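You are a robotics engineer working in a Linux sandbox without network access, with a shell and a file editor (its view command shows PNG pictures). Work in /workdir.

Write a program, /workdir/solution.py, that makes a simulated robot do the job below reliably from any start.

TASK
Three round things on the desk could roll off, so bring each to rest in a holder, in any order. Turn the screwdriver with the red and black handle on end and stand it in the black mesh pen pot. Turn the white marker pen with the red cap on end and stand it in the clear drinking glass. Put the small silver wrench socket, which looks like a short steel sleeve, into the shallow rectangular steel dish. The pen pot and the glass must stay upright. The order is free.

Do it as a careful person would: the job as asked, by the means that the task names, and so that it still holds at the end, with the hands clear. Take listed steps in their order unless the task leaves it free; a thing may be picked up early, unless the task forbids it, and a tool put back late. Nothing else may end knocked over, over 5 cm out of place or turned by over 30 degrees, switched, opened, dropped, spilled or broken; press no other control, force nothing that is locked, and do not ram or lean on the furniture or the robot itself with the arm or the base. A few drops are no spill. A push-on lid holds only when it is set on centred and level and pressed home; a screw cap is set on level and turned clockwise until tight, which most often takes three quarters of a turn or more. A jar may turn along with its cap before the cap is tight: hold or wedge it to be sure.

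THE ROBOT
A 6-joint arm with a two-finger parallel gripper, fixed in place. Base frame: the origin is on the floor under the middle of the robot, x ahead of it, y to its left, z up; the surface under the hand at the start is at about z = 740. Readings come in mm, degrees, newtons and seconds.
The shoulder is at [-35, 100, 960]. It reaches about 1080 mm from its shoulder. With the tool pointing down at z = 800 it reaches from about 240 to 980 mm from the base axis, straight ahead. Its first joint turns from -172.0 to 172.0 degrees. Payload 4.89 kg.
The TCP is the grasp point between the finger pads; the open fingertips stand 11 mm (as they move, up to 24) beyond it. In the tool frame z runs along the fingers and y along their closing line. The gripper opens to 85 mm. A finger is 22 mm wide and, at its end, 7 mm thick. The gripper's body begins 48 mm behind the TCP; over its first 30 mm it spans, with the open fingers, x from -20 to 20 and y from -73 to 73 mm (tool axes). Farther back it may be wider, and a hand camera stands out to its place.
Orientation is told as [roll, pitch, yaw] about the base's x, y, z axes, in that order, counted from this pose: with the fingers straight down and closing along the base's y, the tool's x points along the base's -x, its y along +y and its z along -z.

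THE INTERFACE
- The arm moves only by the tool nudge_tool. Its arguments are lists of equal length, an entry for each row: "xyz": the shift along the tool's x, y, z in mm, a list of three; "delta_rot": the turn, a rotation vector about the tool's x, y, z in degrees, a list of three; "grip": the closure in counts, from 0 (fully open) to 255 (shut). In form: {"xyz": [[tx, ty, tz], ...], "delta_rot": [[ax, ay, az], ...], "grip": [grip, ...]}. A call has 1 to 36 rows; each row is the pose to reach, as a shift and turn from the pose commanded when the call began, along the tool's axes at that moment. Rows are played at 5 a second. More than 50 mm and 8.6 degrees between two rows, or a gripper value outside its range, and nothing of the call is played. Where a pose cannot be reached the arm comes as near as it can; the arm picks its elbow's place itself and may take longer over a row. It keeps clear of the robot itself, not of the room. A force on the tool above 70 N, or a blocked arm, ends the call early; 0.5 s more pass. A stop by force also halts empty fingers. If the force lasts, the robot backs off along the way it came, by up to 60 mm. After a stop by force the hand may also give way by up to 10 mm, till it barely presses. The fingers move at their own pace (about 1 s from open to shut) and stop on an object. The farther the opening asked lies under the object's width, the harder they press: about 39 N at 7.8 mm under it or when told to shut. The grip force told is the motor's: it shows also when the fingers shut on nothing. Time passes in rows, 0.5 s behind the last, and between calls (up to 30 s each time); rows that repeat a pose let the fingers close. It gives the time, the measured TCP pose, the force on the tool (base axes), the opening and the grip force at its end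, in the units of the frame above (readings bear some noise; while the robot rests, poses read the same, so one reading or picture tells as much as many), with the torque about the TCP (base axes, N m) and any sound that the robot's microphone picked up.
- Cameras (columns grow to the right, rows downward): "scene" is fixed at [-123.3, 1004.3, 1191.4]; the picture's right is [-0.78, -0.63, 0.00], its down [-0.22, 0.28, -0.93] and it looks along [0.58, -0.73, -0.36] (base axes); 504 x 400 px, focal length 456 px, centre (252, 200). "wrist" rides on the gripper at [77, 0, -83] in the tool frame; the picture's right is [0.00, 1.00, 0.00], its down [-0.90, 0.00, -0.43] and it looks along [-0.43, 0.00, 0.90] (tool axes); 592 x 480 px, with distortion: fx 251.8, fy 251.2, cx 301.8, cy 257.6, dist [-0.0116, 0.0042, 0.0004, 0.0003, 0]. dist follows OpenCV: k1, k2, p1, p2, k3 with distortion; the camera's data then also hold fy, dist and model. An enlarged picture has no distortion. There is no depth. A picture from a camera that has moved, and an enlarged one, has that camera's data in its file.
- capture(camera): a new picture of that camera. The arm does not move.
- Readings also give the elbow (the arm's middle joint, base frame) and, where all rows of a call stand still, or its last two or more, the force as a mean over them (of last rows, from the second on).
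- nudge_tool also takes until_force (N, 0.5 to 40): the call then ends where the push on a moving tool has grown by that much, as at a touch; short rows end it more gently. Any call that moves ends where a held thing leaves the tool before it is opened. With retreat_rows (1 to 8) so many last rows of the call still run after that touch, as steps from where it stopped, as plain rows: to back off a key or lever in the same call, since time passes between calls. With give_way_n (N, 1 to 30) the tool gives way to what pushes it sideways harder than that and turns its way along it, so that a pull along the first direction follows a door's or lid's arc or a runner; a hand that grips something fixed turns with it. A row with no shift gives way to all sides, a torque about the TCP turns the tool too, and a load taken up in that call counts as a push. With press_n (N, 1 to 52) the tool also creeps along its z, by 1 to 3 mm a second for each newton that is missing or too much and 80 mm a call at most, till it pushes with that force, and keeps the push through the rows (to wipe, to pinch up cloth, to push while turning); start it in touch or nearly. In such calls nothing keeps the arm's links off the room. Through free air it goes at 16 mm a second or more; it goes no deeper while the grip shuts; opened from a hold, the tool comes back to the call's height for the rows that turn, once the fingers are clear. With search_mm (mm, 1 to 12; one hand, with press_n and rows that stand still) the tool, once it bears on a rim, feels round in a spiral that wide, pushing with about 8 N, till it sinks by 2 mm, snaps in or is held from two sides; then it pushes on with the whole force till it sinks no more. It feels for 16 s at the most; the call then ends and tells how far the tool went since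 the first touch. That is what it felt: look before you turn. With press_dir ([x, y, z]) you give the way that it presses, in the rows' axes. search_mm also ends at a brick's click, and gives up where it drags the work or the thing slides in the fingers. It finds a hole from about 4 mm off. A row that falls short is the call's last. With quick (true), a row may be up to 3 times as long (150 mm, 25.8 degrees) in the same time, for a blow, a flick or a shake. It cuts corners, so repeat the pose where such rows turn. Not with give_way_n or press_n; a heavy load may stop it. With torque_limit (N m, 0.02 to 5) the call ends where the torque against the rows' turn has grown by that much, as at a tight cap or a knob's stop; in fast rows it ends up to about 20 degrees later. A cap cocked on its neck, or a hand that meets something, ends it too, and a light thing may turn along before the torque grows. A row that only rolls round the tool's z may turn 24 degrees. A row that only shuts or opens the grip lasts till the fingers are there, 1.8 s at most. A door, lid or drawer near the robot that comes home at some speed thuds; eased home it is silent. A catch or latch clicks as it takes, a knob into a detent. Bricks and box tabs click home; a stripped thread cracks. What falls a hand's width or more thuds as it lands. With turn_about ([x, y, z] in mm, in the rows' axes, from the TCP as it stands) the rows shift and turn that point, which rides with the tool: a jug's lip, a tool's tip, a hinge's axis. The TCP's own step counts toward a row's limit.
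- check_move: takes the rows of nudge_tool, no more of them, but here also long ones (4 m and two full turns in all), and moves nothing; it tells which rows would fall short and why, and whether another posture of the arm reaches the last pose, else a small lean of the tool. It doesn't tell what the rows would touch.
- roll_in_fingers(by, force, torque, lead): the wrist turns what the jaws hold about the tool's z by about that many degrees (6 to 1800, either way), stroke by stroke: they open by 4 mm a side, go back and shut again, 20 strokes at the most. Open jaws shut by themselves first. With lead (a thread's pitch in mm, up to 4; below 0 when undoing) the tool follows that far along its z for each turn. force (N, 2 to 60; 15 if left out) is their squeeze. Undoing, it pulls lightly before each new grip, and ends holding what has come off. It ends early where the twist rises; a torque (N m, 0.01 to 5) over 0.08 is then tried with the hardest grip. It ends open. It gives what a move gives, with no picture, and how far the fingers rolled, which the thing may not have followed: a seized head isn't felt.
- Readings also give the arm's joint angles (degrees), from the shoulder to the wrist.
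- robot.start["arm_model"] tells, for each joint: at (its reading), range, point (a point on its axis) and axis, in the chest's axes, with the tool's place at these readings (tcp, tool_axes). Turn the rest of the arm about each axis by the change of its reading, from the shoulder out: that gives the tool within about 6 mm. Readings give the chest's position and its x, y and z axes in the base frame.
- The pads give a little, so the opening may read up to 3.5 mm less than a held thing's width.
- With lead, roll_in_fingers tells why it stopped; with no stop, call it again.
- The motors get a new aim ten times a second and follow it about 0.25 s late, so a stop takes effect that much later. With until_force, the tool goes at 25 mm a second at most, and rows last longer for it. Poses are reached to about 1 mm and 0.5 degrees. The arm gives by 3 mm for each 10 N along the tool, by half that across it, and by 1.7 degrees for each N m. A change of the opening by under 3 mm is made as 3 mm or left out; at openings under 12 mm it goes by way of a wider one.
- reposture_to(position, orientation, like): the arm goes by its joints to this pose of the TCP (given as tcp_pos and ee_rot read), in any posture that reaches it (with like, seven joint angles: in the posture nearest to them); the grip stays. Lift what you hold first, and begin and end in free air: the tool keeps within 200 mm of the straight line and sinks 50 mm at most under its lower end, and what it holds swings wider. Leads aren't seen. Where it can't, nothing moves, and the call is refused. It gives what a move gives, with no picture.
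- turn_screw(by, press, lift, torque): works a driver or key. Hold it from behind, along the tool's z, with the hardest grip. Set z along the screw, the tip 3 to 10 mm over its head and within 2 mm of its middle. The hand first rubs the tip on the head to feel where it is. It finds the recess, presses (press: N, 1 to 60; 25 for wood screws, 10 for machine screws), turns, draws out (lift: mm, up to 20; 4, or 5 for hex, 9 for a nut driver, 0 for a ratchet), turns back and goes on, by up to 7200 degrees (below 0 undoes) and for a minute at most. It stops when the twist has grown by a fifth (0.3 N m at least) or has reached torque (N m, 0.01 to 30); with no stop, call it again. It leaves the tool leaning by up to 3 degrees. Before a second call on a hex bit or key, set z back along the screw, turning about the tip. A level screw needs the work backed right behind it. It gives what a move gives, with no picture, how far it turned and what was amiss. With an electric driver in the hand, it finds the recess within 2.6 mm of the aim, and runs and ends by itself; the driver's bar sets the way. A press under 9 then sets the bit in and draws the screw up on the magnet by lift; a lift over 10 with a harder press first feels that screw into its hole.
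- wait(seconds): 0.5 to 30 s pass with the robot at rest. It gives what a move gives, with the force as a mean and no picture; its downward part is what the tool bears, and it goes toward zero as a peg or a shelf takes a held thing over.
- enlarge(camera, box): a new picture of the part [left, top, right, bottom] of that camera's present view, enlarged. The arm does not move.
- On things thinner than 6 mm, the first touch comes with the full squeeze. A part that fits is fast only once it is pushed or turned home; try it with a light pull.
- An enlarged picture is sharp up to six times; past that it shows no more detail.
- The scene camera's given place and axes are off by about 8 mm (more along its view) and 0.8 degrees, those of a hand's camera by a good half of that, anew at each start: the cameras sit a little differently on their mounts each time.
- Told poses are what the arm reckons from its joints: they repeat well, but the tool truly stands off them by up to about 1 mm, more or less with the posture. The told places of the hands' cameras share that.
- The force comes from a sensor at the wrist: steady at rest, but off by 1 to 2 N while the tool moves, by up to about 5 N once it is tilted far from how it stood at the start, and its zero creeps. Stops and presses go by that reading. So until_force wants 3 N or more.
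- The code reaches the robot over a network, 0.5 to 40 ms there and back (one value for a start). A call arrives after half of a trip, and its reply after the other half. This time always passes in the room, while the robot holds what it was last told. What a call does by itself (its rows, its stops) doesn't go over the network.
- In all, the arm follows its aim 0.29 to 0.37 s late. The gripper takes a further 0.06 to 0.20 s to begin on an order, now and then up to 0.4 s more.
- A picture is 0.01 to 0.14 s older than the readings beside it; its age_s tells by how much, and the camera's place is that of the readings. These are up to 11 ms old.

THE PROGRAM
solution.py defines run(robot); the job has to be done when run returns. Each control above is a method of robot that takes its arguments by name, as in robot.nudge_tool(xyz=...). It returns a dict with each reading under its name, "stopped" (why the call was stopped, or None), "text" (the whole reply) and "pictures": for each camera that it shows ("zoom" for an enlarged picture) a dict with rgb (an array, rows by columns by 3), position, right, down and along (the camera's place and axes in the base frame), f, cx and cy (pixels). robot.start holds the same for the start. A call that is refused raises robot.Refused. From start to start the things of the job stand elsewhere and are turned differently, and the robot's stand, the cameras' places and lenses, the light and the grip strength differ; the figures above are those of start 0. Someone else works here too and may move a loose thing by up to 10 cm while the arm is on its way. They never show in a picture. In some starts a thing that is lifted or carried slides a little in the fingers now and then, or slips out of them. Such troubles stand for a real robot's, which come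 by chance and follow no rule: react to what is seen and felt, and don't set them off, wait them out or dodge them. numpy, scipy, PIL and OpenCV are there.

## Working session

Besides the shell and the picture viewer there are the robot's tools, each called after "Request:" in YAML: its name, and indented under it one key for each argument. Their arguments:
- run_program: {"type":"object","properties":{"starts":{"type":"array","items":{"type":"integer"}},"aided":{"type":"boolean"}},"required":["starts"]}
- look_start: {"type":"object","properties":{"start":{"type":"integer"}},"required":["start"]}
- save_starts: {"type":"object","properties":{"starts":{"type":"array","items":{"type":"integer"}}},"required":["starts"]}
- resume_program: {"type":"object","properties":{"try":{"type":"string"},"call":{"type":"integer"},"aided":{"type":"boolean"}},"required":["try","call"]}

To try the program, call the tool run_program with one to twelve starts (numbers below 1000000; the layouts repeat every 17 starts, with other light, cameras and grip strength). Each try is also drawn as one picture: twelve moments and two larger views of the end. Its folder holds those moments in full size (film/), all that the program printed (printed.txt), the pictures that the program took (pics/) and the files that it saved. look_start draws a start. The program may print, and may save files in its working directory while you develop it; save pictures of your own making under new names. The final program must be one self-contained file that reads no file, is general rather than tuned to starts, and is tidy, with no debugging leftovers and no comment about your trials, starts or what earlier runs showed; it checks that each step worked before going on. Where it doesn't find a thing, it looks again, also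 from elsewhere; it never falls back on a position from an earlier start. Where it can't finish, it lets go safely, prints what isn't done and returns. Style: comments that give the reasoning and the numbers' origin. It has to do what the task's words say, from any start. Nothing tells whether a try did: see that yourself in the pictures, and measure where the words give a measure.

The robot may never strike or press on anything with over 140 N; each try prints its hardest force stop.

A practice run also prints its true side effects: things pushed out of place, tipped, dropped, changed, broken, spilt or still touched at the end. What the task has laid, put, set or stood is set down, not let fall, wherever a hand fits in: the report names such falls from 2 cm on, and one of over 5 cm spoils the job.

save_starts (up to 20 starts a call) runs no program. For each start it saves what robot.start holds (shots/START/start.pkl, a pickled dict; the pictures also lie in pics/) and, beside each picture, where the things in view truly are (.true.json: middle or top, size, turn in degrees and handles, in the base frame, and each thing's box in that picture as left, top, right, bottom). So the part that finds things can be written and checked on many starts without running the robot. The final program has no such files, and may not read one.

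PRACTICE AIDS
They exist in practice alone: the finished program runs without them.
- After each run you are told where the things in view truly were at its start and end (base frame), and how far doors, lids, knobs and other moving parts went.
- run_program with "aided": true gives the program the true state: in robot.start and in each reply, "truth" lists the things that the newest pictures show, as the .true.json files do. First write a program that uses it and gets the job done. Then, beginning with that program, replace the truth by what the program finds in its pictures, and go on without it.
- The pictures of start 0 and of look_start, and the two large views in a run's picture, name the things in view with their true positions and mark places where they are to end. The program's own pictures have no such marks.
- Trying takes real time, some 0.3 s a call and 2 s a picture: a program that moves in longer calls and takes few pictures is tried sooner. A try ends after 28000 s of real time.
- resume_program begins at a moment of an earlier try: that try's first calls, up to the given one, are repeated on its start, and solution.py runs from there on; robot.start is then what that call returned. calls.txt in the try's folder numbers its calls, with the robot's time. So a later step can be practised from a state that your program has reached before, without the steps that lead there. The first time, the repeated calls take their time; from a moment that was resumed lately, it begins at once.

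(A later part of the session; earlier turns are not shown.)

Request:
run_program:
  starts: [300,301,302,303,304,305,306,307,308,309,310,311]

```text
start 300: the program ran to its end; ended at 445 s after 266 calls; force stops 0; side effects: none; picture: runs/027_start300/film.png
truly, at the start (base frame, mm): cross screwdriver middle [841.0, 267.0, 755.0], turned -61.0 degrees; pen pot middle [687.0, 235.0, 789.0], turned -160.0 degrees; marker pen middle [237.0, 655.0, 749.0], turned -15.0 degrees; tumbler middle [421.0, 563.0, 786.0], turned 65.0 degrees; socket middle [720.0, 123.0, 754.0], turned -13.0 degrees; steel parts dish middle [858.0, -27.0, 750.0], turned 42.0 degrees
truly, at the end (base frame, mm): cross screwdriver middle [709.0, 230.0, 844.0], turned -16.0 degrees; pen pot middle [687.0, 236.0, 789.0], turned -160.0 degrees; marker pen middle [411.0, 581.0, 817.0], turned -65.0 degrees; tumbler middle [421.0, 563.0, 786.0], turned 65.0 degrees; socket middle [860.0, -26.0, 757.0], turned -9.0 degrees; steel parts dish middle [858.0, -27.0, 750.0], turned 42.0 degrees; checker step key middle [919.0, 300.0, 759.0], slid to -0.0 (shut 0.0, open 2.0); cell checker middle [912.0, 332.0, 749.0], turned -45.0 degrees; elevator stick middle [834.0, 484.0, 810.0], turned to 0.0 degrees (shut 0.0, open 26.0); aileron gimbal middle [834.0, 484.0, 777.0], turned to 0.0 degrees (shut 0.0, open 26.0); radio transmitter middle [802.0, 519.0, 768.0], turned -45.0 degrees; throttle stick middle [757.0, 541.0, 806.0], turned to -26.0 degrees (shut -26.0, open 26.0); rudder gimbal middle [767.0, 551.0, 777.0], turned to 0.0 degrees (shut 0.0, open 26.0)
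truly, parts that move: elevator stick turns from 0 (shut) to 26 (open) degrees: 0 at the start, 0 to 0 on the way, 0 at the end; throttle stick turns from -26 (shut) to 26 (open) degrees: -26 at the start, -26 to -26 on the way, -26 at the end; aileron gimbal turns from 0 (shut) to 26 (open) degrees: 0 at the start, 0 to 0 on the way, 0 at the end; rudder gimbal turns from 0 (shut) to 26 (open) degrees: 0 at the start, 0 to 0 on the way, 0 at the end; transmitter power switch slides from 0 (shut) to 10 (open) mm: 0 at the start, 0 to 0 on the way, 0 at the end; checker step key slides from 0 (shut) to 2 (open) mm: -0 at the start, -0 to -0 on the way, -0 at the end; motor hold switch turns from -18 (shut) to 18 (open) degrees: 18 at the start, 18 to 18 on the way, 18 at the end; steel box latch turns from 0 (shut) to 110 (open) degrees: -0 at the start, -0 to -0 on the way, -0 at the end

start 301: the program ran to its end; ended at 305 s after 170 calls; force stops 0; side effects: none; picture: runs/027_start301/film.png
truly, at the start (base frame, mm): cross screwdriver middle [892.0, 135.0, 755.0], turned -133.0 degrees; pen pot middle [577.0, 383.0, 789.0], turned 168.0 degrees; marker pen middle [349.0, 469.0, 749.0], turned 140.0 degrees; tumbler middle [359.0, 704.0, 786.0], turned -10.0 degrees; socket middle [809.0, 264.0, 754.0], turned 42.0 degrees; steel parts dish middle [662.0, 206.0, 750.0], turned 146.0 degrees
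truly, at the end (base frame, mm): cross screwdriver middle [572.0, 388.0, 845.0], turned 105.0 degrees; pen pot middle [577.0, 383.0, 789.0], turned 168.0 degrees; marker pen middle [359.0, 725.0, 817.0], turned 90.0 degrees; tumbler middle [359.0, 704.0, 786.0], turned -10.0 degrees; socket middle [688.0, 226.0, 759.0], turned 39.0 degrees; steel parts dish middle [662.0, 206.0, 750.0], turned 147.0 degrees; transmitter power switch middle [733.0, 528.0, 790.0], slid to 0.0 (shut 0.0, open 10.0); throttle stick middle [722.0, 576.0, 806.0], turned to -26.0 degrees (shut -26.0, open 26.0); elevator stick middle [798.0, 520.0, 810.0], turned to 0.0 degrees (shut 0.0, open 26.0); radio transmitter middle [766.0, 554.0, 768.0], turned -45.0 degrees; aileron gimbal middle [798.0, 520.0, 777.0], turned to 0.0 degrees (shut 0.0, open 26.0); rudder gimbal middle [732.0, 586.0, 777.0], turned to 0.0 degrees (shut 0.0, open 26.0); motor hold switch middle [844.0, 539.0, 804.0], turned to 18.0 degrees (shut -18.0, open 18.0); checker step key middle [884.0, 335.0, 759.0], slid to -0.0 (shut 0.0, open 2.0); cell checker middle [877.0, 368.0, 749.0], turned -45.0 degrees
truly, parts that move: elevator stick turns from 0 (shut) to 26 (open) degrees: 0 at the start, 0 to 0 on the way, 0 at the end; aileron gimbal turns from 0 (shut) to 26 (open) degrees: 0 at the start, 0 to 0 on the way, 0 at the end; throttle stick turns from -26 (shut) to 26 (open) degrees: -26 at the start, -26 to -26 on the way, -26 at the end; rudder gimbal turns from 0 (shut) to 26 (open) degrees: 0 at the start, 0 to 0 on the way, 0 at the end; checker step key slides from 0 (shut) to 2 (open) mm: -0 at the start, -0 to -0 on the way, -0 at the end; motor hold switch turns from -18 (shut) to 18 (open) degrees: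 18 at the start, 18 to 18 on the way, 18 at the end; steel box latch turns from 0 (shut) to 110 (open) degrees: -0 at the start, -0 to -0 on the way, -0 at the end; kitchen scale tare button slides from 0 (shut) to 2 (open) mm: -0 at the start, -0 to -0 on the way, -0 at the end

start 302: the program ran to its end; ended at 291 s after 165 calls; force stops 0; side effects: none; picture: runs/027_start302/film.png
truly, at the start (base frame, mm): cross screwdriver middle [712.0, 158.0, 755.0], turned 142.0 degrees; pen pot middle [517.0, 366.0, 789.0], turned 127.0 degrees; marker pen middle [340.0, 735.0, 749.0], turned 168.0 degrees; tumbler middle [446.0, 568.0, 786.0], turned -113.0 degrees; socket middle [722.0, 356.0, 754.0], turned 34.0 degrees; steel parts dish middle [954.0, 179.0, 750.0], turned 28.0 degrees
truly, at the end (base frame, mm): cross screwdriver middle [522.0, 357.0, 845.0], turned -36.0 degrees; pen pot middle [517.0, 366.0, 789.0], turned 127.0 degrees; marker pen middle [435.0, 571.0, 812.0], turned 169.0 degrees; tumbler middle [446.0, 568.0, 786.0], turned -113.0 degrees; socket middle [952.0, 177.0, 757.0], turned 21.0 degrees; steel parts dish middle [954.0, 179.0, 750.0], turned 28.0 degrees; kitchen scale tare button middle [597.0, 646.0, 759.0], slid to -0.0 (shut 0.0, open 2.0); transmitter power switch middle [769.0, 564.0, 790.0], slid to 0.0 (shut 0.0, open 10.0); throttle stick middle [757.0, 612.0, 806.0], turned to -26.0 degrees (shut -26.0, open 26.0); radio transmitter middle [802.0, 589.0, 768.0], turned -45.0 degrees; elevator stick middle [834.0, 555.0, 810.0], turned to 0.0 degrees (shut 0.0, open 26.0); rudder gimbal middle [767.0, 622.0, 777.0], turned to 0.0 degrees (shut 0.0, open 26.0)
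truly, parts that move: elevator stick turns from 0 (shut) to 26 (open) degrees: 0 at the start, 0 to 0 on the way, 0 at the end; throttle stick turns from -26 (shut) to 26 (open) degrees: -26 at the start, -26 to -26 on the way, -26 at the end; aileron gimbal turns from 0 (shut) to 26 (open) degrees: 0 at the start, 0 to 0 on the way, 0 at the end; rudder gimbal turns from 0 (shut) to 26 (open) degrees: 0 at the start, 0 to 0 on the way, 0 at the end; checker step key slides from 0 (shut) to 2 (open) mm: -0 at the start, -0 to -0 on the way, -0 at the end; kitchen scale tare button slides from 0 (shut) to 2 (open) mm: -0 at the start, -0 to -0 on the way, -0 at the end; transmitter power switch slides from 0 (shut) to 10 (open) mm: 0 at the start, 0 to 0 on the way, 0 at the end; motor hold switch turns from -18 (shut) to 18 (open) degrees: 18 at the start, 18 to 18 on the way, 18 at the end

start 303: the program ran to its end; ended at 341 s after 200 calls; force stops 0; side effects: none; picture: runs/027_start303/film.png
truly, at the start (base frame, mm): cross screwdriver middle [813.0, 242.0, 755.0], turned -13.0 degrees; pen pot middle [496.0, 328.0, 789.0], turned 113.0 degrees; marker pen middle [314.0, 531.0, 749.0], turned 33.0 degrees; tumbler middle [492.0, 545.0, 786.0], turned 3.0 degrees; socket middle [636.0, 458.0, 754.0], turned -20.0 degrees; steel parts dish middle [869.0, 38.0, 750.0], turned 28.0 degrees
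truly, at the end (base frame, mm): cross screwdriver middle [481.0, 345.0, 845.0], turned 124.0 degrees; pen pot middle [496.0, 328.0, 789.0], turned 113.0 degrees; marker pen middle [504.0, 544.0, 812.0], turned 4.0 degrees; tumbler middle [492.0, 545.0, 786.0], turned 3.0 degrees; socket middle [868.0, 37.0, 751.0], turned -160.0 degrees; steel parts dish middle [869.0, 38.0, 750.0], turned 28.0 degrees; kitchen scale tare button middle [597.0, 576.0, 759.0], slid to -0.0 (shut 0.0, open 2.0); transmitter power switch middle [768.0, 493.0, 790.0], slid to 0.0 (shut 0.0, open 10.0); throttle stick middle [757.0, 541.0, 806.0], turned to -26.0 degrees (shut -26.0, open 26.0); radio transmitter middle [801.0, 519.0, 768.0], turned -45.0 degrees; rudder gimbal middle [767.0, 551.0, 777.0], turned to 0.0 degrees (shut 0.0, open 26.0); elevator stick middle [833.0, 485.0, 810.0], turned to 0.0 degrees (shut 0.0, open 26.0)
truly, parts that move: elevator stick turns from 0 (shut) to 26 (open) degrees: 0 at the start, 0 to 0 on the way, 0 at the end; throttle stick turns from -26 (shut) to 26 (open) degrees: -26 at the start, -26 to -26 on the way, -26 at the end; aileron gimbal turns from 0 (shut) to 26 (open) degrees: 0 at the start, 0 to 0 on the way, 0 at the end; rudder gimbal turns from 0 (shut) to 26 (open) degrees: 0 at the start, 0 to 0 on the way, 0 at the end; transmitter power switch slides from 0 (shut) to 10 (open) mm: 0 at the start, 0 to 0 on the way, 0 at the end; checker step key slides from 0 (shut) to 2 (open) mm: -0 at the start, -0 to -0 on the way, -0 at the end; motor hold switch turns from -18 (shut) to 18 (open) degrees: 18 at the start, 18 to 18 on the way, 18 at the end; steel box latch turns from 0 (shut) to 110 (open) degrees: -0 at the start,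 -0 to -0 on the way, -0 at the end

start 304: the program ran to its end; ended at 425 s after 253 calls; force stops 0; side effects: none; picture: runs/027_start304/film.png
truly, at the start (base frame, mm): cross screwdriver middle [729.0, 425.0, 755.0], turned -54.0 degrees; pen pot middle [578.0, 382.0, 789.0], turned 131.0 degrees; marker pen middle [339.0, 559.0, 749.0], turned 117.0 degrees; tumbler middle [368.0, 680.0, 786.0], turned -141.0 degrees; socket middle [721.0, 296.0, 754.0], turned -18.0 degrees; steel parts dish middle [945.0, 143.0, 750.0], turned -43.0 degrees
truly, at the end (base frame, mm): cross screwdriver middle [579.0, 357.0, 842.0], turned -88.0 degrees; pen pot middle [578.0, 382.0, 789.0], turned 131.0 degrees; marker pen middle [378.0, 673.0, 811.0], turned 147.0 degrees; tumbler middle [368.0, 680.0, 786.0], turned -141.0 degrees; socket middle [945.0, 143.0, 757.0], turned -12.0 degrees; steel parts dish middle [945.0, 143.0, 750.0], turned -43.0 degrees; transmitter power switch middle [769.0, 564.0, 790.0], slid to 0.0 (shut 0.0, open 10.0); throttle stick middle [757.0, 612.0, 806.0], turned to -26.0 degrees (shut -26.0, open 26.0); elevator stick middle [834.0, 555.0, 810.0], turned to 0.0 degrees (shut 0.0, open 26.0); radio transmitter middle [802.0, 589.0, 768.0], turned -45.0 degrees; aileron gimbal middle [834.0, 555.0, 777.0], turned to 0.0 degrees (shut 0.0, open 26.0); rudder gimbal middle [767.0, 622.0, 777.0], turned to 0.0 degrees (shut 0.0, open 26.0); checker step key middle [919.0, 371.0, 759.0], slid to -0.0 (shut 0.0, open 2.0); cell checker middle [912.0, 403.0, 749.0], turned -45.0 degrees; motor hold switch middle [880.0, 574.0, 804.0], turned to 18.0 degrees (shut -18.0, open 18.0)
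truly, parts that move: elevator stick turns from 0 (shut) to 26 (open) degrees: 0 at the start, 0 to 0 on the way, 0 at the end; throttle stick turns from -26 (shut) to 26 (open) degrees: -26 at the start, -26 to -26 on the way, -26 at the end; aileron gimbal turns from 0 (shut) to 26 (open) degrees: 0 at the start, 0 to 0 on the way, 0 at the end; rudder gimbal turns from 0 (shut) to 26 (open) degrees: 0 at the start, 0 to 0 on the way, 0 at the end; checker step key slides from 0 (shut) to 2 (open) mm: -0 at the start, -0 to -0 on the way, -0 at the end; kitchen scale tare button slides from 0 (shut) to 2 (open) mm: -0 at the start, -0 to -0 on the way, -0 at the end; transmitter power switch slides from 0 (shut) to 10 (open) mm: 0 at the start, 0 to 0 on the way, 0 at the end; motor hold switch turns from -18 (shut) to 18 (open) degrees: 18 at the start, 18 to 18 on the way, 18 at the end

start 305: the program ran to its end; ended at 300 s after 174 calls; force stops 0; side effects: none; picture: runs/027_start305/film.png
truly, at the start (base frame, mm): cross screwdriver middle [762.0, 395.0, 755.0], turned -41.0 degrees; pen pot middle [631.0, 276.0, 789.0], turned -89.0 degrees; marker pen middle [303.0, 704.0, 749.0], turned -154.0 degrees; tumbler middle [319.0, 576.0, 786.0], turned -133.0 degrees; socket middle [897.0, 221.0, 754.0], turned -43.0 degrees; steel parts dish middle [925.0, 102.0, 750.0], turned -65.0 degrees
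truly, at the end (base frame, mm): cross screwdriver middle [628.0, 282.0, 845.0], turned 85.0 degrees; pen pot middle [631.0, 276.0, 789.0], turned -88.0 degrees; marker pen middle [299.0, 578.0, 817.0], turned 173.0 degrees; tumbler middle [319.0, 576.0, 786.0], turned -133.0 degrees; socket middle [923.0, 102.0, 757.0], turned -80.0 degrees; steel parts dish middle [925.0, 102.0, 750.0], turned -65.0 degrees; transmitter power switch middle [804.0, 528.0, 790.0], slid to 0.0 (shut 0.0, open 10.0); elevator stick middle [869.0, 520.0, 810.0], turned to 0.0 degrees (shut 0.0, open 26.0); checker step key middle [955.0, 335.0, 759.0], slid to -0.0 (shut 0.0, open 2.0); throttle stick middle [793.0, 576.0, 806.0], turned to -26.0 degrees (shut -26.0, open 26.0); radio transmitter middle [837.0, 554.0, 768.0], turned -45.0 degrees; cell checker middle [948.0, 368.0, 749.0], turned -45.0 degrees; aileron gimbal middle [869.0, 520.0, 777.0], turned to 0.0 degrees (shut 0.0, open 26.0)
truly, parts that move: elevator stick turns from 0 (shut) to 26 (open) degrees: 0 at the start, 0 to 0 on the way, 0 at the end; throttle stick turns from -26 (shut) to 26 (open) degrees: -26 at the start, -26 to -26 on the way, -26 at the end; checker step key slides from 0 (shut) to 2 (open) mm: -0 at the start, -0 to -0 on the way, -0 at the end; aileron gimbal turns from 0 (shut) to 26 (open) degrees: 0 at the start, 0 to 0 on the way, 0 at the end; rudder gimbal turns from 0 (shut) to 26 (open) degrees: 0 at the start, 0 to 0 on the way, 0 at the end; motor hold switch turns from -18 (shut) to 18 (open) degrees: 18 at the start, 18 to 18 on the way, 18 at the end; transmitter power switch slides from 0 (shut) to 10 (open) mm: 0 at the start, 0 to 0 on the way, 0 at the end; kitchen scale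 tare button slides from 0 (shut) to 2 (open) mm: -0 at the start, -0 to -0 on the way, -0 at the end

start 306: the program ran to its end; ended at 313 s after 177 calls; force stops 0; side effects: none; picture: runs/027_start306/film.png
truly, at the start (base frame, mm): cross screwdriver middle [842.0, 315.0, 755.0], turned -23.0 degrees; pen pot middle [553.0, 386.0, 789.0], turned -15.0 degrees; marker pen middle [298.0, 610.0, 749.0], turned 143.0 degrees; tumbler middle [470.0, 472.0, 786.0], turned -144.0 degrees; socket middle [794.0, 193.0, 754.0], turned -18.0 degrees; steel parts dish middle [964.0, 168.0, 750.0], turned -150.0 degrees
truly, at the end (base frame, mm): cross screwdriver middle [538.0, 403.0, 844.0], turned 127.0 degrees; pen pot middle [553.0, 386.0, 789.0], turned -15.0 degrees; marker pen middle [477.0, 461.0, 811.0], turned 111.0 degrees; tumbler middle [470.0, 472.0, 786.0], turned -144.0 degrees; socket middle [963.0, 167.0, 757.0], turned -13.0 degrees; steel parts dish middle [964.0, 168.0, 750.0], turned -150.0 degrees; kitchen scale tare button middle [597.0, 646.0, 759.0], slid to -0.0 (shut 0.0, open 2.0); transmitter power switch middle [769.0, 564.0, 790.0], slid to 0.0 (shut 0.0, open 10.0); throttle stick middle [757.0, 612.0, 806.0], turned to -26.0 degrees (shut -26.0, open 26.0); radio transmitter middle [802.0, 589.0, 768.0], turned -45.0 degrees; elevator stick middle [834.0, 555.0, 810.0], turned to 0.0 degrees (shut 0.0, open 26.0); rudder gimbal middle [767.0, 622.0, 777.0], turned to 0.0 degrees (shut 0.0, open 26.0); aileron gimbal middle [834.0, 555.0, 777.0], turned to 0.0 degrees (shut 0.0, open 26.0)
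truly, parts that move: checker step key slides from 0 (shut) to 2 (open) mm: -0 at the start, -0 to -0 on the way, -0 at the end; elevator stick turns from 0 (shut) to 26 (open) degrees: 0 at the start, 0 to 0 on the way, 0 at the end; throttle stick turns from -26 (shut) to 26 (open) degrees: -26 at the start, -26 to -26 on the way, -26 at the end; aileron gimbal turns from 0 (shut) to 26 (open) degrees: 0 at the start, 0 to 0 on the way, 0 at the end; rudder gimbal turns from 0 (shut) to 26 (open) degrees: 0 at the start, 0 to 0 on the way, 0 at the end; kitchen scale tare button slides from 0 (shut) to 2 (open) mm: -0 at the start, -0 to -0 on the way, -0 at the end; transmitter power switch slides from 0 (shut) to 10 (open) mm: 0 at the start, 0 to 0 on the way, 0 at the end; motor hold switch turns from -18 (shut) to 18 (open) degrees: 18 at the start, 18 to 18 on the way, 18 at the end

start 307: the program ran to its end; ended at 330 s after 190 calls; force stops 0; side effects: none; picture: runs/027_start307/film.png
truly, at the start (base frame, mm): cross screwdriver middle [902.0, 251.0, 755.0], turned -49.0 degrees; pen pot middle [569.0, 333.0, 789.0], turned 21.0 degrees; marker pen middle [418.0, 628.0, 749.0], turned 64.0 degrees; tumbler middle [482.0, 491.0, 786.0], turned 48.0 degrees; socket middle [650.0, 488.0, 754.0], turned -115.0 degrees; steel parts dish middle [857.0, 143.0, 750.0], turned -12.0 degrees
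truly, at the end (base frame, mm): cross screwdriver middle [587.0, 310.0, 845.0], turned -46.0 degrees; pen pot middle [569.0, 333.0, 789.0], turned 21.0 degrees; marker pen middle [473.0, 497.0, 812.0], turned 151.0 degrees; tumbler middle [482.0, 491.0, 786.0], turned 48.0 degrees; socket middle [858.0, 144.0, 757.0], turned -102.0 degrees; steel parts dish middle [857.0, 143.0, 750.0], turned -12.0 degrees; transmitter power switch middle [768.0, 564.0, 790.0], slid to 0.0 (shut 0.0, open 10.0); kitchen scale tare button middle [597.0, 647.0, 759.0], slid to -0.0 (shut 0.0, open 2.0); throttle stick middle [757.0, 612.0, 806.0], turned to -26.0 degrees (shut -26.0, open 26.0); elevator stick middle [833.0, 555.0, 810.0], turned to 0.0 degrees (shut 0.0, open 26.0); radio transmitter middle [801.0, 590.0, 768.0], turned -45.0 degrees; rudder gimbal middle [767.0, 622.0, 777.0], turned to 0.0 degrees (shut 0.0, open 26.0); aileron gimbal middle [833.0, 555.0, 777.0], turned to 0.0 degrees (shut 0.0, open 26.0)
truly, parts that move: elevator stick turns from 0 (shut) to 26 (open) degrees: 0 at the start, 0 to 0 on the way, 0 at the end; throttle stick turns from -26 (shut) to 26 (open) degrees: -26 at the start, -26 to -26 on the way, -26 at the end; aileron gimbal turns from 0 (shut) to 26 (open) degrees: 0 at the start, 0 to 0 on the way, 0 at the end; rudder gimbal turns from 0 (shut) to 26 (open) degrees: 0 at the start, 0 to 0 on the way, 0 at the end; checker step key slides from 0 (shut) to 2 (open) mm: -0 at the start, -0 to -0 on the way, -0 at the end; kitchen scale tare button slides from 0 (shut) to 2 (open) mm: -0 at the start, -0 to -0 on the way, -0 at the end; transmitter power switch slides from 0 (shut) to 10 (open) mm: 0 at the start, 0 to 0 on the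 way, 0 at the end; motor hold switch turns from -18 (shut) to 18 (open) degrees: 18 at the start, 18 to 18 on the way, 18 at the end

start 308: the program ran to its end; ended at 274 s after 158 calls; force stops 0; side effects: none; picture: runs/027_start308/film.png
truly, at the start (base frame, mm): cross screwdriver middle [785.0, 247.0, 755.0], turned -69.0 degrees; pen pot middle [499.0, 472.0, 789.0], turned 99.0 degrees; marker pen middle [132.0, 764.0, 749.0], turned -136.0 degrees; tumbler middle [303.0, 566.0, 786.0], turned -38.0 degrees; socket middle [561.0, 406.0, 754.0], turned -10.0 degrees; steel parts dish middle [629.0, 339.0, 750.0], turned -119.0 degrees
truly, at the end (base frame, mm): cross screwdriver middle [521.0, 465.0, 844.0], turned -7.0 degrees; pen pot middle [499.0, 472.0, 789.0], turned 99.0 degrees; marker pen middle [292.0, 570.0, 812.0], turned 167.0 degrees; tumbler middle [303.0, 566.0, 786.0], turned -38.0 degrees; socket middle [629.0, 337.0, 757.0], turned -11.0 degrees; steel parts dish middle [629.0, 339.0, 750.0], turned -119.0 degrees; transmitter power switch middle [698.0, 564.0, 790.0], slid to 0.0 (shut 0.0, open 10.0); throttle stick middle [687.0, 612.0, 806.0], turned to -26.0 degrees (shut -26.0, open 26.0); kitchen scale tare button middle [526.0, 646.0, 759.0], slid to -0.0 (shut 0.0, open 2.0); elevator stick middle [763.0, 555.0, 810.0], turned to 0.0 degrees (shut 0.0, open 26.0); radio transmitter middle [731.0, 589.0, 768.0], turned -45.0 degrees; rudder gimbal middle [697.0, 622.0, 777.0], turned to 0.0 degrees (shut 0.0, open 26.0); aileron gimbal middle [763.0, 555.0, 777.0], turned to 0.0 degrees (shut 0.0, open 26.0); motor hold switch middle [809.0, 574.0, 804.0], turned to 18.0 degrees (shut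 -18.0, open 18.0); kitchen scale middle [548.0, 746.0, 749.0], turned -45.0 degrees; cell checker middle [841.0, 403.0, 749.0], turned -45.0 degrees
truly, parts that move: elevator stick turns from 0 (shut) to 26 (open) degrees: 0 at the start, 0 to 0 on the way, 0 at the end; aileron gimbal turns from 0 (shut) to 26 (open) degrees: 0 at the start, 0 to 0 on the way, 0 at the end; throttle stick turns from -26 (shut) to 26 (open) degrees: -26 at the start, -26 to -26 on the way, -26 at the end; rudder gimbal turns from 0 (shut) to 26 (open) degrees: 0 at the start, 0 to 0 on the way, 0 at the end; checker step key slides from 0 (shut) to 2 (open) mm: -0 at the start, -0 to -0 on the way, -0 at the end; steel box latch turns from 0 (shut) to 110 (open) degrees: -0 at the start, -0 to -0 on the way, -0 at the end; transmitter power switch slides from 0 (shut) to 10 (open) mm: 0 at the start, 0 to 0 on the way, 0 at the end; kitchen scale tare button slides from 0 (shut) to 2 (open) mm: -0 at the start, -0 to -0 on the way, -0 at the end

start 309: the program ran to its end; ended at 355 s after 205 calls; force stops 0; side effects: none; picture: runs/027_start309/film.png
truly, at the start (base frame, mm): cross screwdriver middle [557.0, 283.0, 755.0], turned -136.0 degrees; pen pot middle [514.0, 419.0, 789.0], turned -56.0 degrees; marker pen middle [252.0, 645.0, 749.0], turned 104.0 degrees; tumbler middle [394.0, 578.0, 786.0], turned -10.0 degrees; socket middle [387.0, 328.0, 754.0], turned 40.0 degrees; steel parts dish middle [761.0, 95.0, 750.0], turned 145.0 degrees
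truly, at the end (base frame, mm): cross screwdriver middle [509.0, 426.0, 845.0], turned 105.0 degrees; pen pot middle [514.0, 419.0, 789.0], turned -56.0 degrees; marker pen middle [407.0, 579.0, 811.0], turned 27.0 degrees; tumbler middle [394.0, 578.0, 786.0], turned -10.0 degrees; socket middle [760.0, 94.0, 751.0], turned -31.0 degrees; steel parts dish middle [761.0, 95.0, 750.0], turned 145.0 degrees; transmitter power switch middle [698.0, 493.0, 790.0], slid to 0.0 (shut 0.0, open 10.0); throttle stick middle [687.0, 541.0, 806.0], turned to -26.0 degrees (shut -26.0, open 26.0); kitchen scale tare button middle [526.0, 576.0, 759.0], slid to -0.0 (shut 0.0, open 2.0); elevator stick middle [763.0, 484.0, 810.0], turned to 0.0 degrees (shut 0.0, open 26.0); radio transmitter middle [731.0, 519.0, 768.0], turned -45.0 degrees; rudder gimbal middle [697.0, 551.0, 777.0], turned to 0.0 degrees (shut 0.0, open 26.0); aileron gimbal middle [763.0, 484.0, 777.0], turned to 0.0 degrees (shut 0.0, open 26.0); motor hold switch middle [809.0, 504.0, 804.0], turned to 18.0 degrees (shut -18.0, open 18.0); kitchen scale middle [548.0, 675.0, 749.0], turned -45.0 degrees; steel box latch middle [717.0, 689.0, 817.0], turned to -0.0 degrees (shut 0.0, open 110.0)
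truly, parts that move: elevator stick turns from 0 (shut) to 26 (open) degrees: 0 at the start, 0 to 0 on the way, 0 at the end; aileron gimbal turns from 0 (shut) to 26 (open) degrees: 0 at the start, 0 to 0 on the way, 0 at the end; throttle stick turns from -26 (shut) to 26 (open) degrees: -26 at the start, -26 to -26 on the way, -26 at the end; rudder gimbal turns from 0 (shut) to 26 (open) degrees: 0 at the start, 0 to 0 on the way, 0 at the end; kitchen scale tare button slides from 0 (shut) to 2 (open) mm: -0 at the start, -0 to -0 on the way, -0 at the end; transmitter power switch slides from 0 (shut) to 10 (open) mm: 0 at the start, 0 to 0 on the way, 0 at the end; checker step key slides from 0 (shut) to 2 (open) mm: -0 at the start, -0 to -0 on the way, -0 at the end; motor hold switch turns from -18 (shut) to 18 (open) degrees: 18 at the start, 18 to 18 on the way, 18 at the end

start 310: the program ran to its end; ended at 332 s after 186 calls; force stops 0; side effects: none; picture: runs/027_start310/film.png
truly, at the start (base frame, mm): cross screwdriver middle [877.0, 143.0, 755.0], turned 154.0 degrees; pen pot middle [409.0, 388.0, 789.0], turned -142.0 degrees; marker pen middle [309.0, 581.0, 749.0], turned 152.0 degrees; tumbler middle [510.0, 293.0, 786.0], turned 106.0 degrees; socket middle [635.0, 320.0, 754.0], turned -132.0 degrees; steel parts dish middle [749.0, 46.0, 750.0], turned 67.0 degrees
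truly, at the end (base frame, mm): cross screwdriver middle [403.0, 395.0, 845.0], turned 103.0 degrees; pen pot middle [409.0, 388.0, 789.0], turned -142.0 degrees; marker pen middle [509.0, 281.0, 812.0], turned 86.0 degrees; tumbler middle [510.0, 293.0, 786.0], turned 106.0 degrees; socket middle [752.0, 45.0, 757.0], turned -150.0 degrees; steel parts dish middle [749.0, 46.0, 750.0], turned 67.0 degrees; kitchen scale tare button middle [561.0, 540.0, 759.0], slid to -0.0 (shut 0.0, open 2.0); throttle stick middle [722.0, 506.0, 806.0], turned to -26.0 degrees (shut -26.0, open 26.0); transmitter power switch middle [733.0, 458.0, 790.0], slid to 0.0 (shut 0.0, open 10.0); kitchen scale middle [583.0, 640.0, 749.0], turned -45.0 degrees; rudder gimbal middle [732.0, 516.0, 777.0], turned to 0.0 degrees (shut 0.0, open 26.0); radio transmitter middle [766.0, 484.0, 768.0], turned -45.0 degrees
truly, parts that move: checker step key slides from 0 (shut) to 2 (open) mm: -0 at the start, -0 to -0 on the way, -0 at the end; elevator stick turns from 0 (shut) to 26 (open) degrees: 0 at the start, 0 to 0 on the way, 0 at the end; throttle stick turns from -26 (shut) to 26 (open) degrees: -26 at the start, -26 to -26 on the way, -26 at the end; aileron gimbal turns from 0 (shut) to 26 (open) degrees: 0 at the start, 0 to 0 on the way, 0 at the end; rudder gimbal turns from 0 (shut) to 26 (open) degrees: 0 at the start, 0 to 0 on the way, 0 at the end; kitchen scale tare button slides from 0 (shut) to 2 (open) mm: -0 at the start, -0 to -0 on the way, -0 at the end; servo horn turns from -70 (shut) to 70 (open) degrees: 22 at the start, 22 to 22 on the way, 22 at the end; transmitter power switch slides from 0 (shut) to 10 (open) mm: 0 at the start, 0 to 0 on the way, 0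 at the end

start 311: the program ran to its end; ended at 282 s after 161 calls; force stops 0; side effects: none; picture: runs/027_start311/film.png
truly, at the start (base frame, mm): cross screwdriver middle [619.0, 236.0, 755.0], turned -137.0 degrees; pen pot middle [582.0, 364.0, 789.0], turned 96.0 degrees; marker pen middle [277.0, 612.0, 749.0], turned 105.0 degrees; tumbler middle [384.0, 529.0, 786.0], turned -169.0 degrees; socket middle [513.0, 457.0, 754.0], turned -26.0 degrees; steel parts dish middle [695.0, 73.0, 750.0], turned 50.0 degrees
truly, at the end (base frame, mm): cross screwdriver middle [577.0, 342.0, 845.0], turned -92.0 degrees; pen pot middle [582.0, 364.0, 789.0], turned 96.0 degrees; marker pen middle [405.0, 532.0, 817.0], turned 9.0 degrees; tumbler middle [385.0, 529.0, 786.0], turned -169.0 degrees; socket middle [696.0, 72.0, 757.0], turned -47.0 degrees; steel parts dish middle [695.0, 73.0, 750.0], turned 50.0 degrees; transmitter power switch middle [698.0, 493.0, 790.0], slid to 0.0 (shut 0.0, open 10.0); elevator stick middle [763.0, 485.0, 810.0], turned to 0.0 degrees (shut 0.0, open 26.0); throttle stick middle [686.0, 541.0, 806.0], turned to -26.0 degrees (shut -26.0, open 26.0); radio transmitter middle [731.0, 519.0, 768.0], turned -45.0 degrees; aileron gimbal middle [763.0, 485.0, 777.0], turned to 0.0 degrees (shut 0.0, open 26.0); rudder gimbal middle [696.0, 551.0, 777.0], turned to 0.0 degrees (shut 0.0, open 26.0); motor hold switch middle [809.0, 504.0, 804.0], turned to 18.0 degrees (shut -18.0, open 18.0); checker step key middle [848.0, 300.0, 759.0], slid to -0.0 (shut 0.0, open 2.0); cell checker middle [841.0, 333.0, 749.0], turned -45.0 degrees; steel box latch middle [717.0, 689.0, 817.0], turned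 to -0.0 degrees (shut 0.0, open 110.0)
truly, parts that move: elevator stick turns from 0 (shut) to 26 (open) degrees: 0 at the start, 0 to 0 on the way, 0 at the end; aileron gimbal turns from 0 (shut) to 26 (open) degrees: 0 at the start, 0 to 0 on the way, 0 at the end; rudder gimbal turns from 0 (shut) to 26 (open) degrees: 0 at the start, 0 to 0 on the way, 0 at the end; transmitter power switch slides from 0 (shut) to 10 (open) mm: 0 at the start, 0 to 0 on the way, 0 at the end; checker step key slides from 0 (shut) to 2 (open) mm: -0 at the start, -0 to -0 on the way, -0 at the end; motor hold switch turns from -18 (shut) to 18 (open) degrees: 18 at the start, 18 to 18 on the way, 18 at the end; servo horn turns from -70 (shut) to 70 (open) degrees: 22 at the start, 22 to 22 on the way, 22 at the end; steel box latch turns from 0 (shut) to 110 (open) degrees: -0 at the start, -0 to -0 on the way, -0 at the end
```

```bash
cd /workdir && cat runs/027_start*/printed.txt | head; ls runs/027_start301/pics | tr '\n' ' ' | cut -c1-1500; echo; sed -n 30,75p runs/027_start301/calls.txt | tr '\n' ';'; for s in 300 301 302 303 304 305 306 307 308 309 310 311; do echo -n "$s:$(grep -c wait runs/027_start$s/calls.txt) "; done
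```

```text
000_scene.json 000_scene.png 000_wrist.json 000_wrist.png 002_wrist.json 002_wrist.png 005_wrist.json 005_wrist.png 007_wrist.json 007_wrist.png 009_wrist.json 009_wrist.png 012_wrist.json 012_wrist.png 015_wrist.json 015_wrist.png 017_wrist.json 017_wrist.png 020_wrist.json 020_wrist.png 022_wrist.json 022_wrist.png 025_wrist.json 025_wrist.png 028_wrist.json 028_wrist.png 029_zoom.json 029_zoom.png 032_wrist.json 032_wrist.png 033_zoom.json 033_zoom.png 035_wrist.json 035_wrist.png 036_zoom.json 036_zoom.png 039_wrist.json 039_wrist.png 040_zoom.json 040_zoom.png 042_wrist.json 042_wrist.png 043_zoom.json 043_zoom.png 057_wrist.json 057_wrist.png 058_zoom.json 058_zoom.png 061_wrist.json 061_wrist.png 062_zoom.json 062_zoom.png 065_wrist.json 065_wrist.png 066_zoom.json 066_zoom.png 069_wrist.json 069_wrist.png 070_zoom.json 070_zoom.png 072_wrist.json 072_wrist.png 073_zoom.json 073_zoom.png 076_wrist.json 076_wrist.png 077_zoom.json 077_zoom.png 081_wrist.json 081_wrist.png 083_wrist.json 083_wrist.png 084_zoom.json 084_zoom.png 087_wrist.json 087_wrist.png 088_zoom.json 088_zoom.png 090_wrist.json 090_wrist.png 091_zoom.json 091_zoom.png 094_wrist.json 094_wrist.png 095_zoom.json 095_zoom.png 097_wrist.json 097_wrist.png 098_zoom.json 098_zoom.png 101_wrist.json 101_wrist.png 102_zoom.json 102_zoom.png 106_wrist.json 106_wrist.png 107_zoom.json 107_zoom.png 108_zoom.json 108_zoom.png 115_wrist.json 115_wrist.png 116_zoom.json 116_zoom.png 118_wrist.json 118_wrist.png 119

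30 71.7 s nudge_tool;31 71.7 s capture;32 71.8 s enlarge;33 75.7 s nudge_tool;34 75.7 s capture;35 75.8 s enlarge;36 78.3 s nudge_tool;37 81.0 s nudge_tool;38 82.2 s nudge_tool;39 83.6 s nudge_tool;40 85.5 s nudge_tool;41 87.0 s wait;42 88.2 s nudge_tool;43 89.0 s nudge_tool;44 90.7 s nudge_tool;45 92.7 s nudge_tool;46 92.7 s capture;47 92.8 s enlarge;48 98.4 s nudge_tool;49 98.4 s capture;50 98.5 s enlarge;51 104.4 s nudge_tool;52 104.4 s capture;53 104.5 s enlarge;54 110.3 s nudge_tool;55 110.3 s capture;56 110.4 s enlarge;57 114.2 s nudge_tool;58 114.3 s capture;59 114.3 s enlarge;60 120.0 s nudge_tool;61 120.0 s capture;62 120.0 s enlarge;63 127.8 s nudge_tool;64 128.8 s nudge_tool;65 128.8 s capture;66 131.2 s nudge_tool;67 131.2 s capture;68 131.3 s enlarge;69 136.9 s nudge_tool;70 137.0 s capture;71 137.0 s enlarge;72 141.0 s nudge_tool;73 141.1 s capture;74 141.1 s enlarge;75 147.0 s nudge_tool;300:4 301:1 302:2 303:2 304:4 305:0 306:0 307:1 308:0 309:1 310:2 311:0 
```

View /workdir/runs/027_start301/film.png

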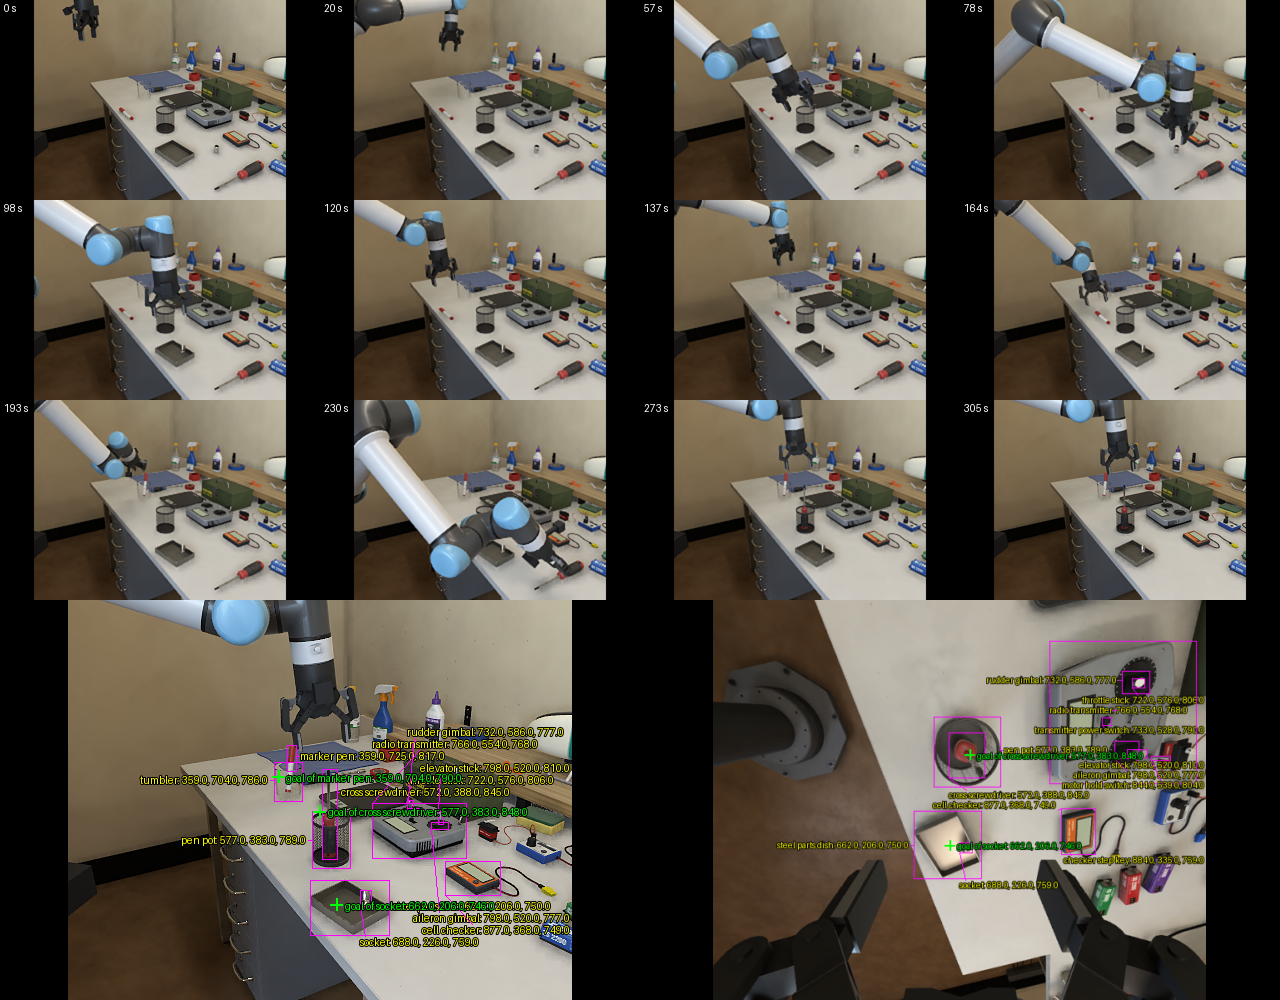

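```bash
cd /workdir && python - <<'EOF'
import cv2,glob,numpy as np
fs=sorted(glob.glob('runs/027_start301/pics/*_zoom.png'))
pick=[f for f in fs if 55<int(f.split('/')[-1][:3])<65]+fs[-6:-4]
print(pick)
cv2.imwrite('dev/out.png',np.hstack([cv2.resize(cv2.imread(f),(400,400)) for f in pick]))
EOF
```

```text
['runs/027_start301/pics/058_zoom.png', 'runs/027_start301/pics/062_zoom.png', 'runs/027_start301/pics/184_zoom.png', 'runs/027_start301/pics/187_zoom.png']
```

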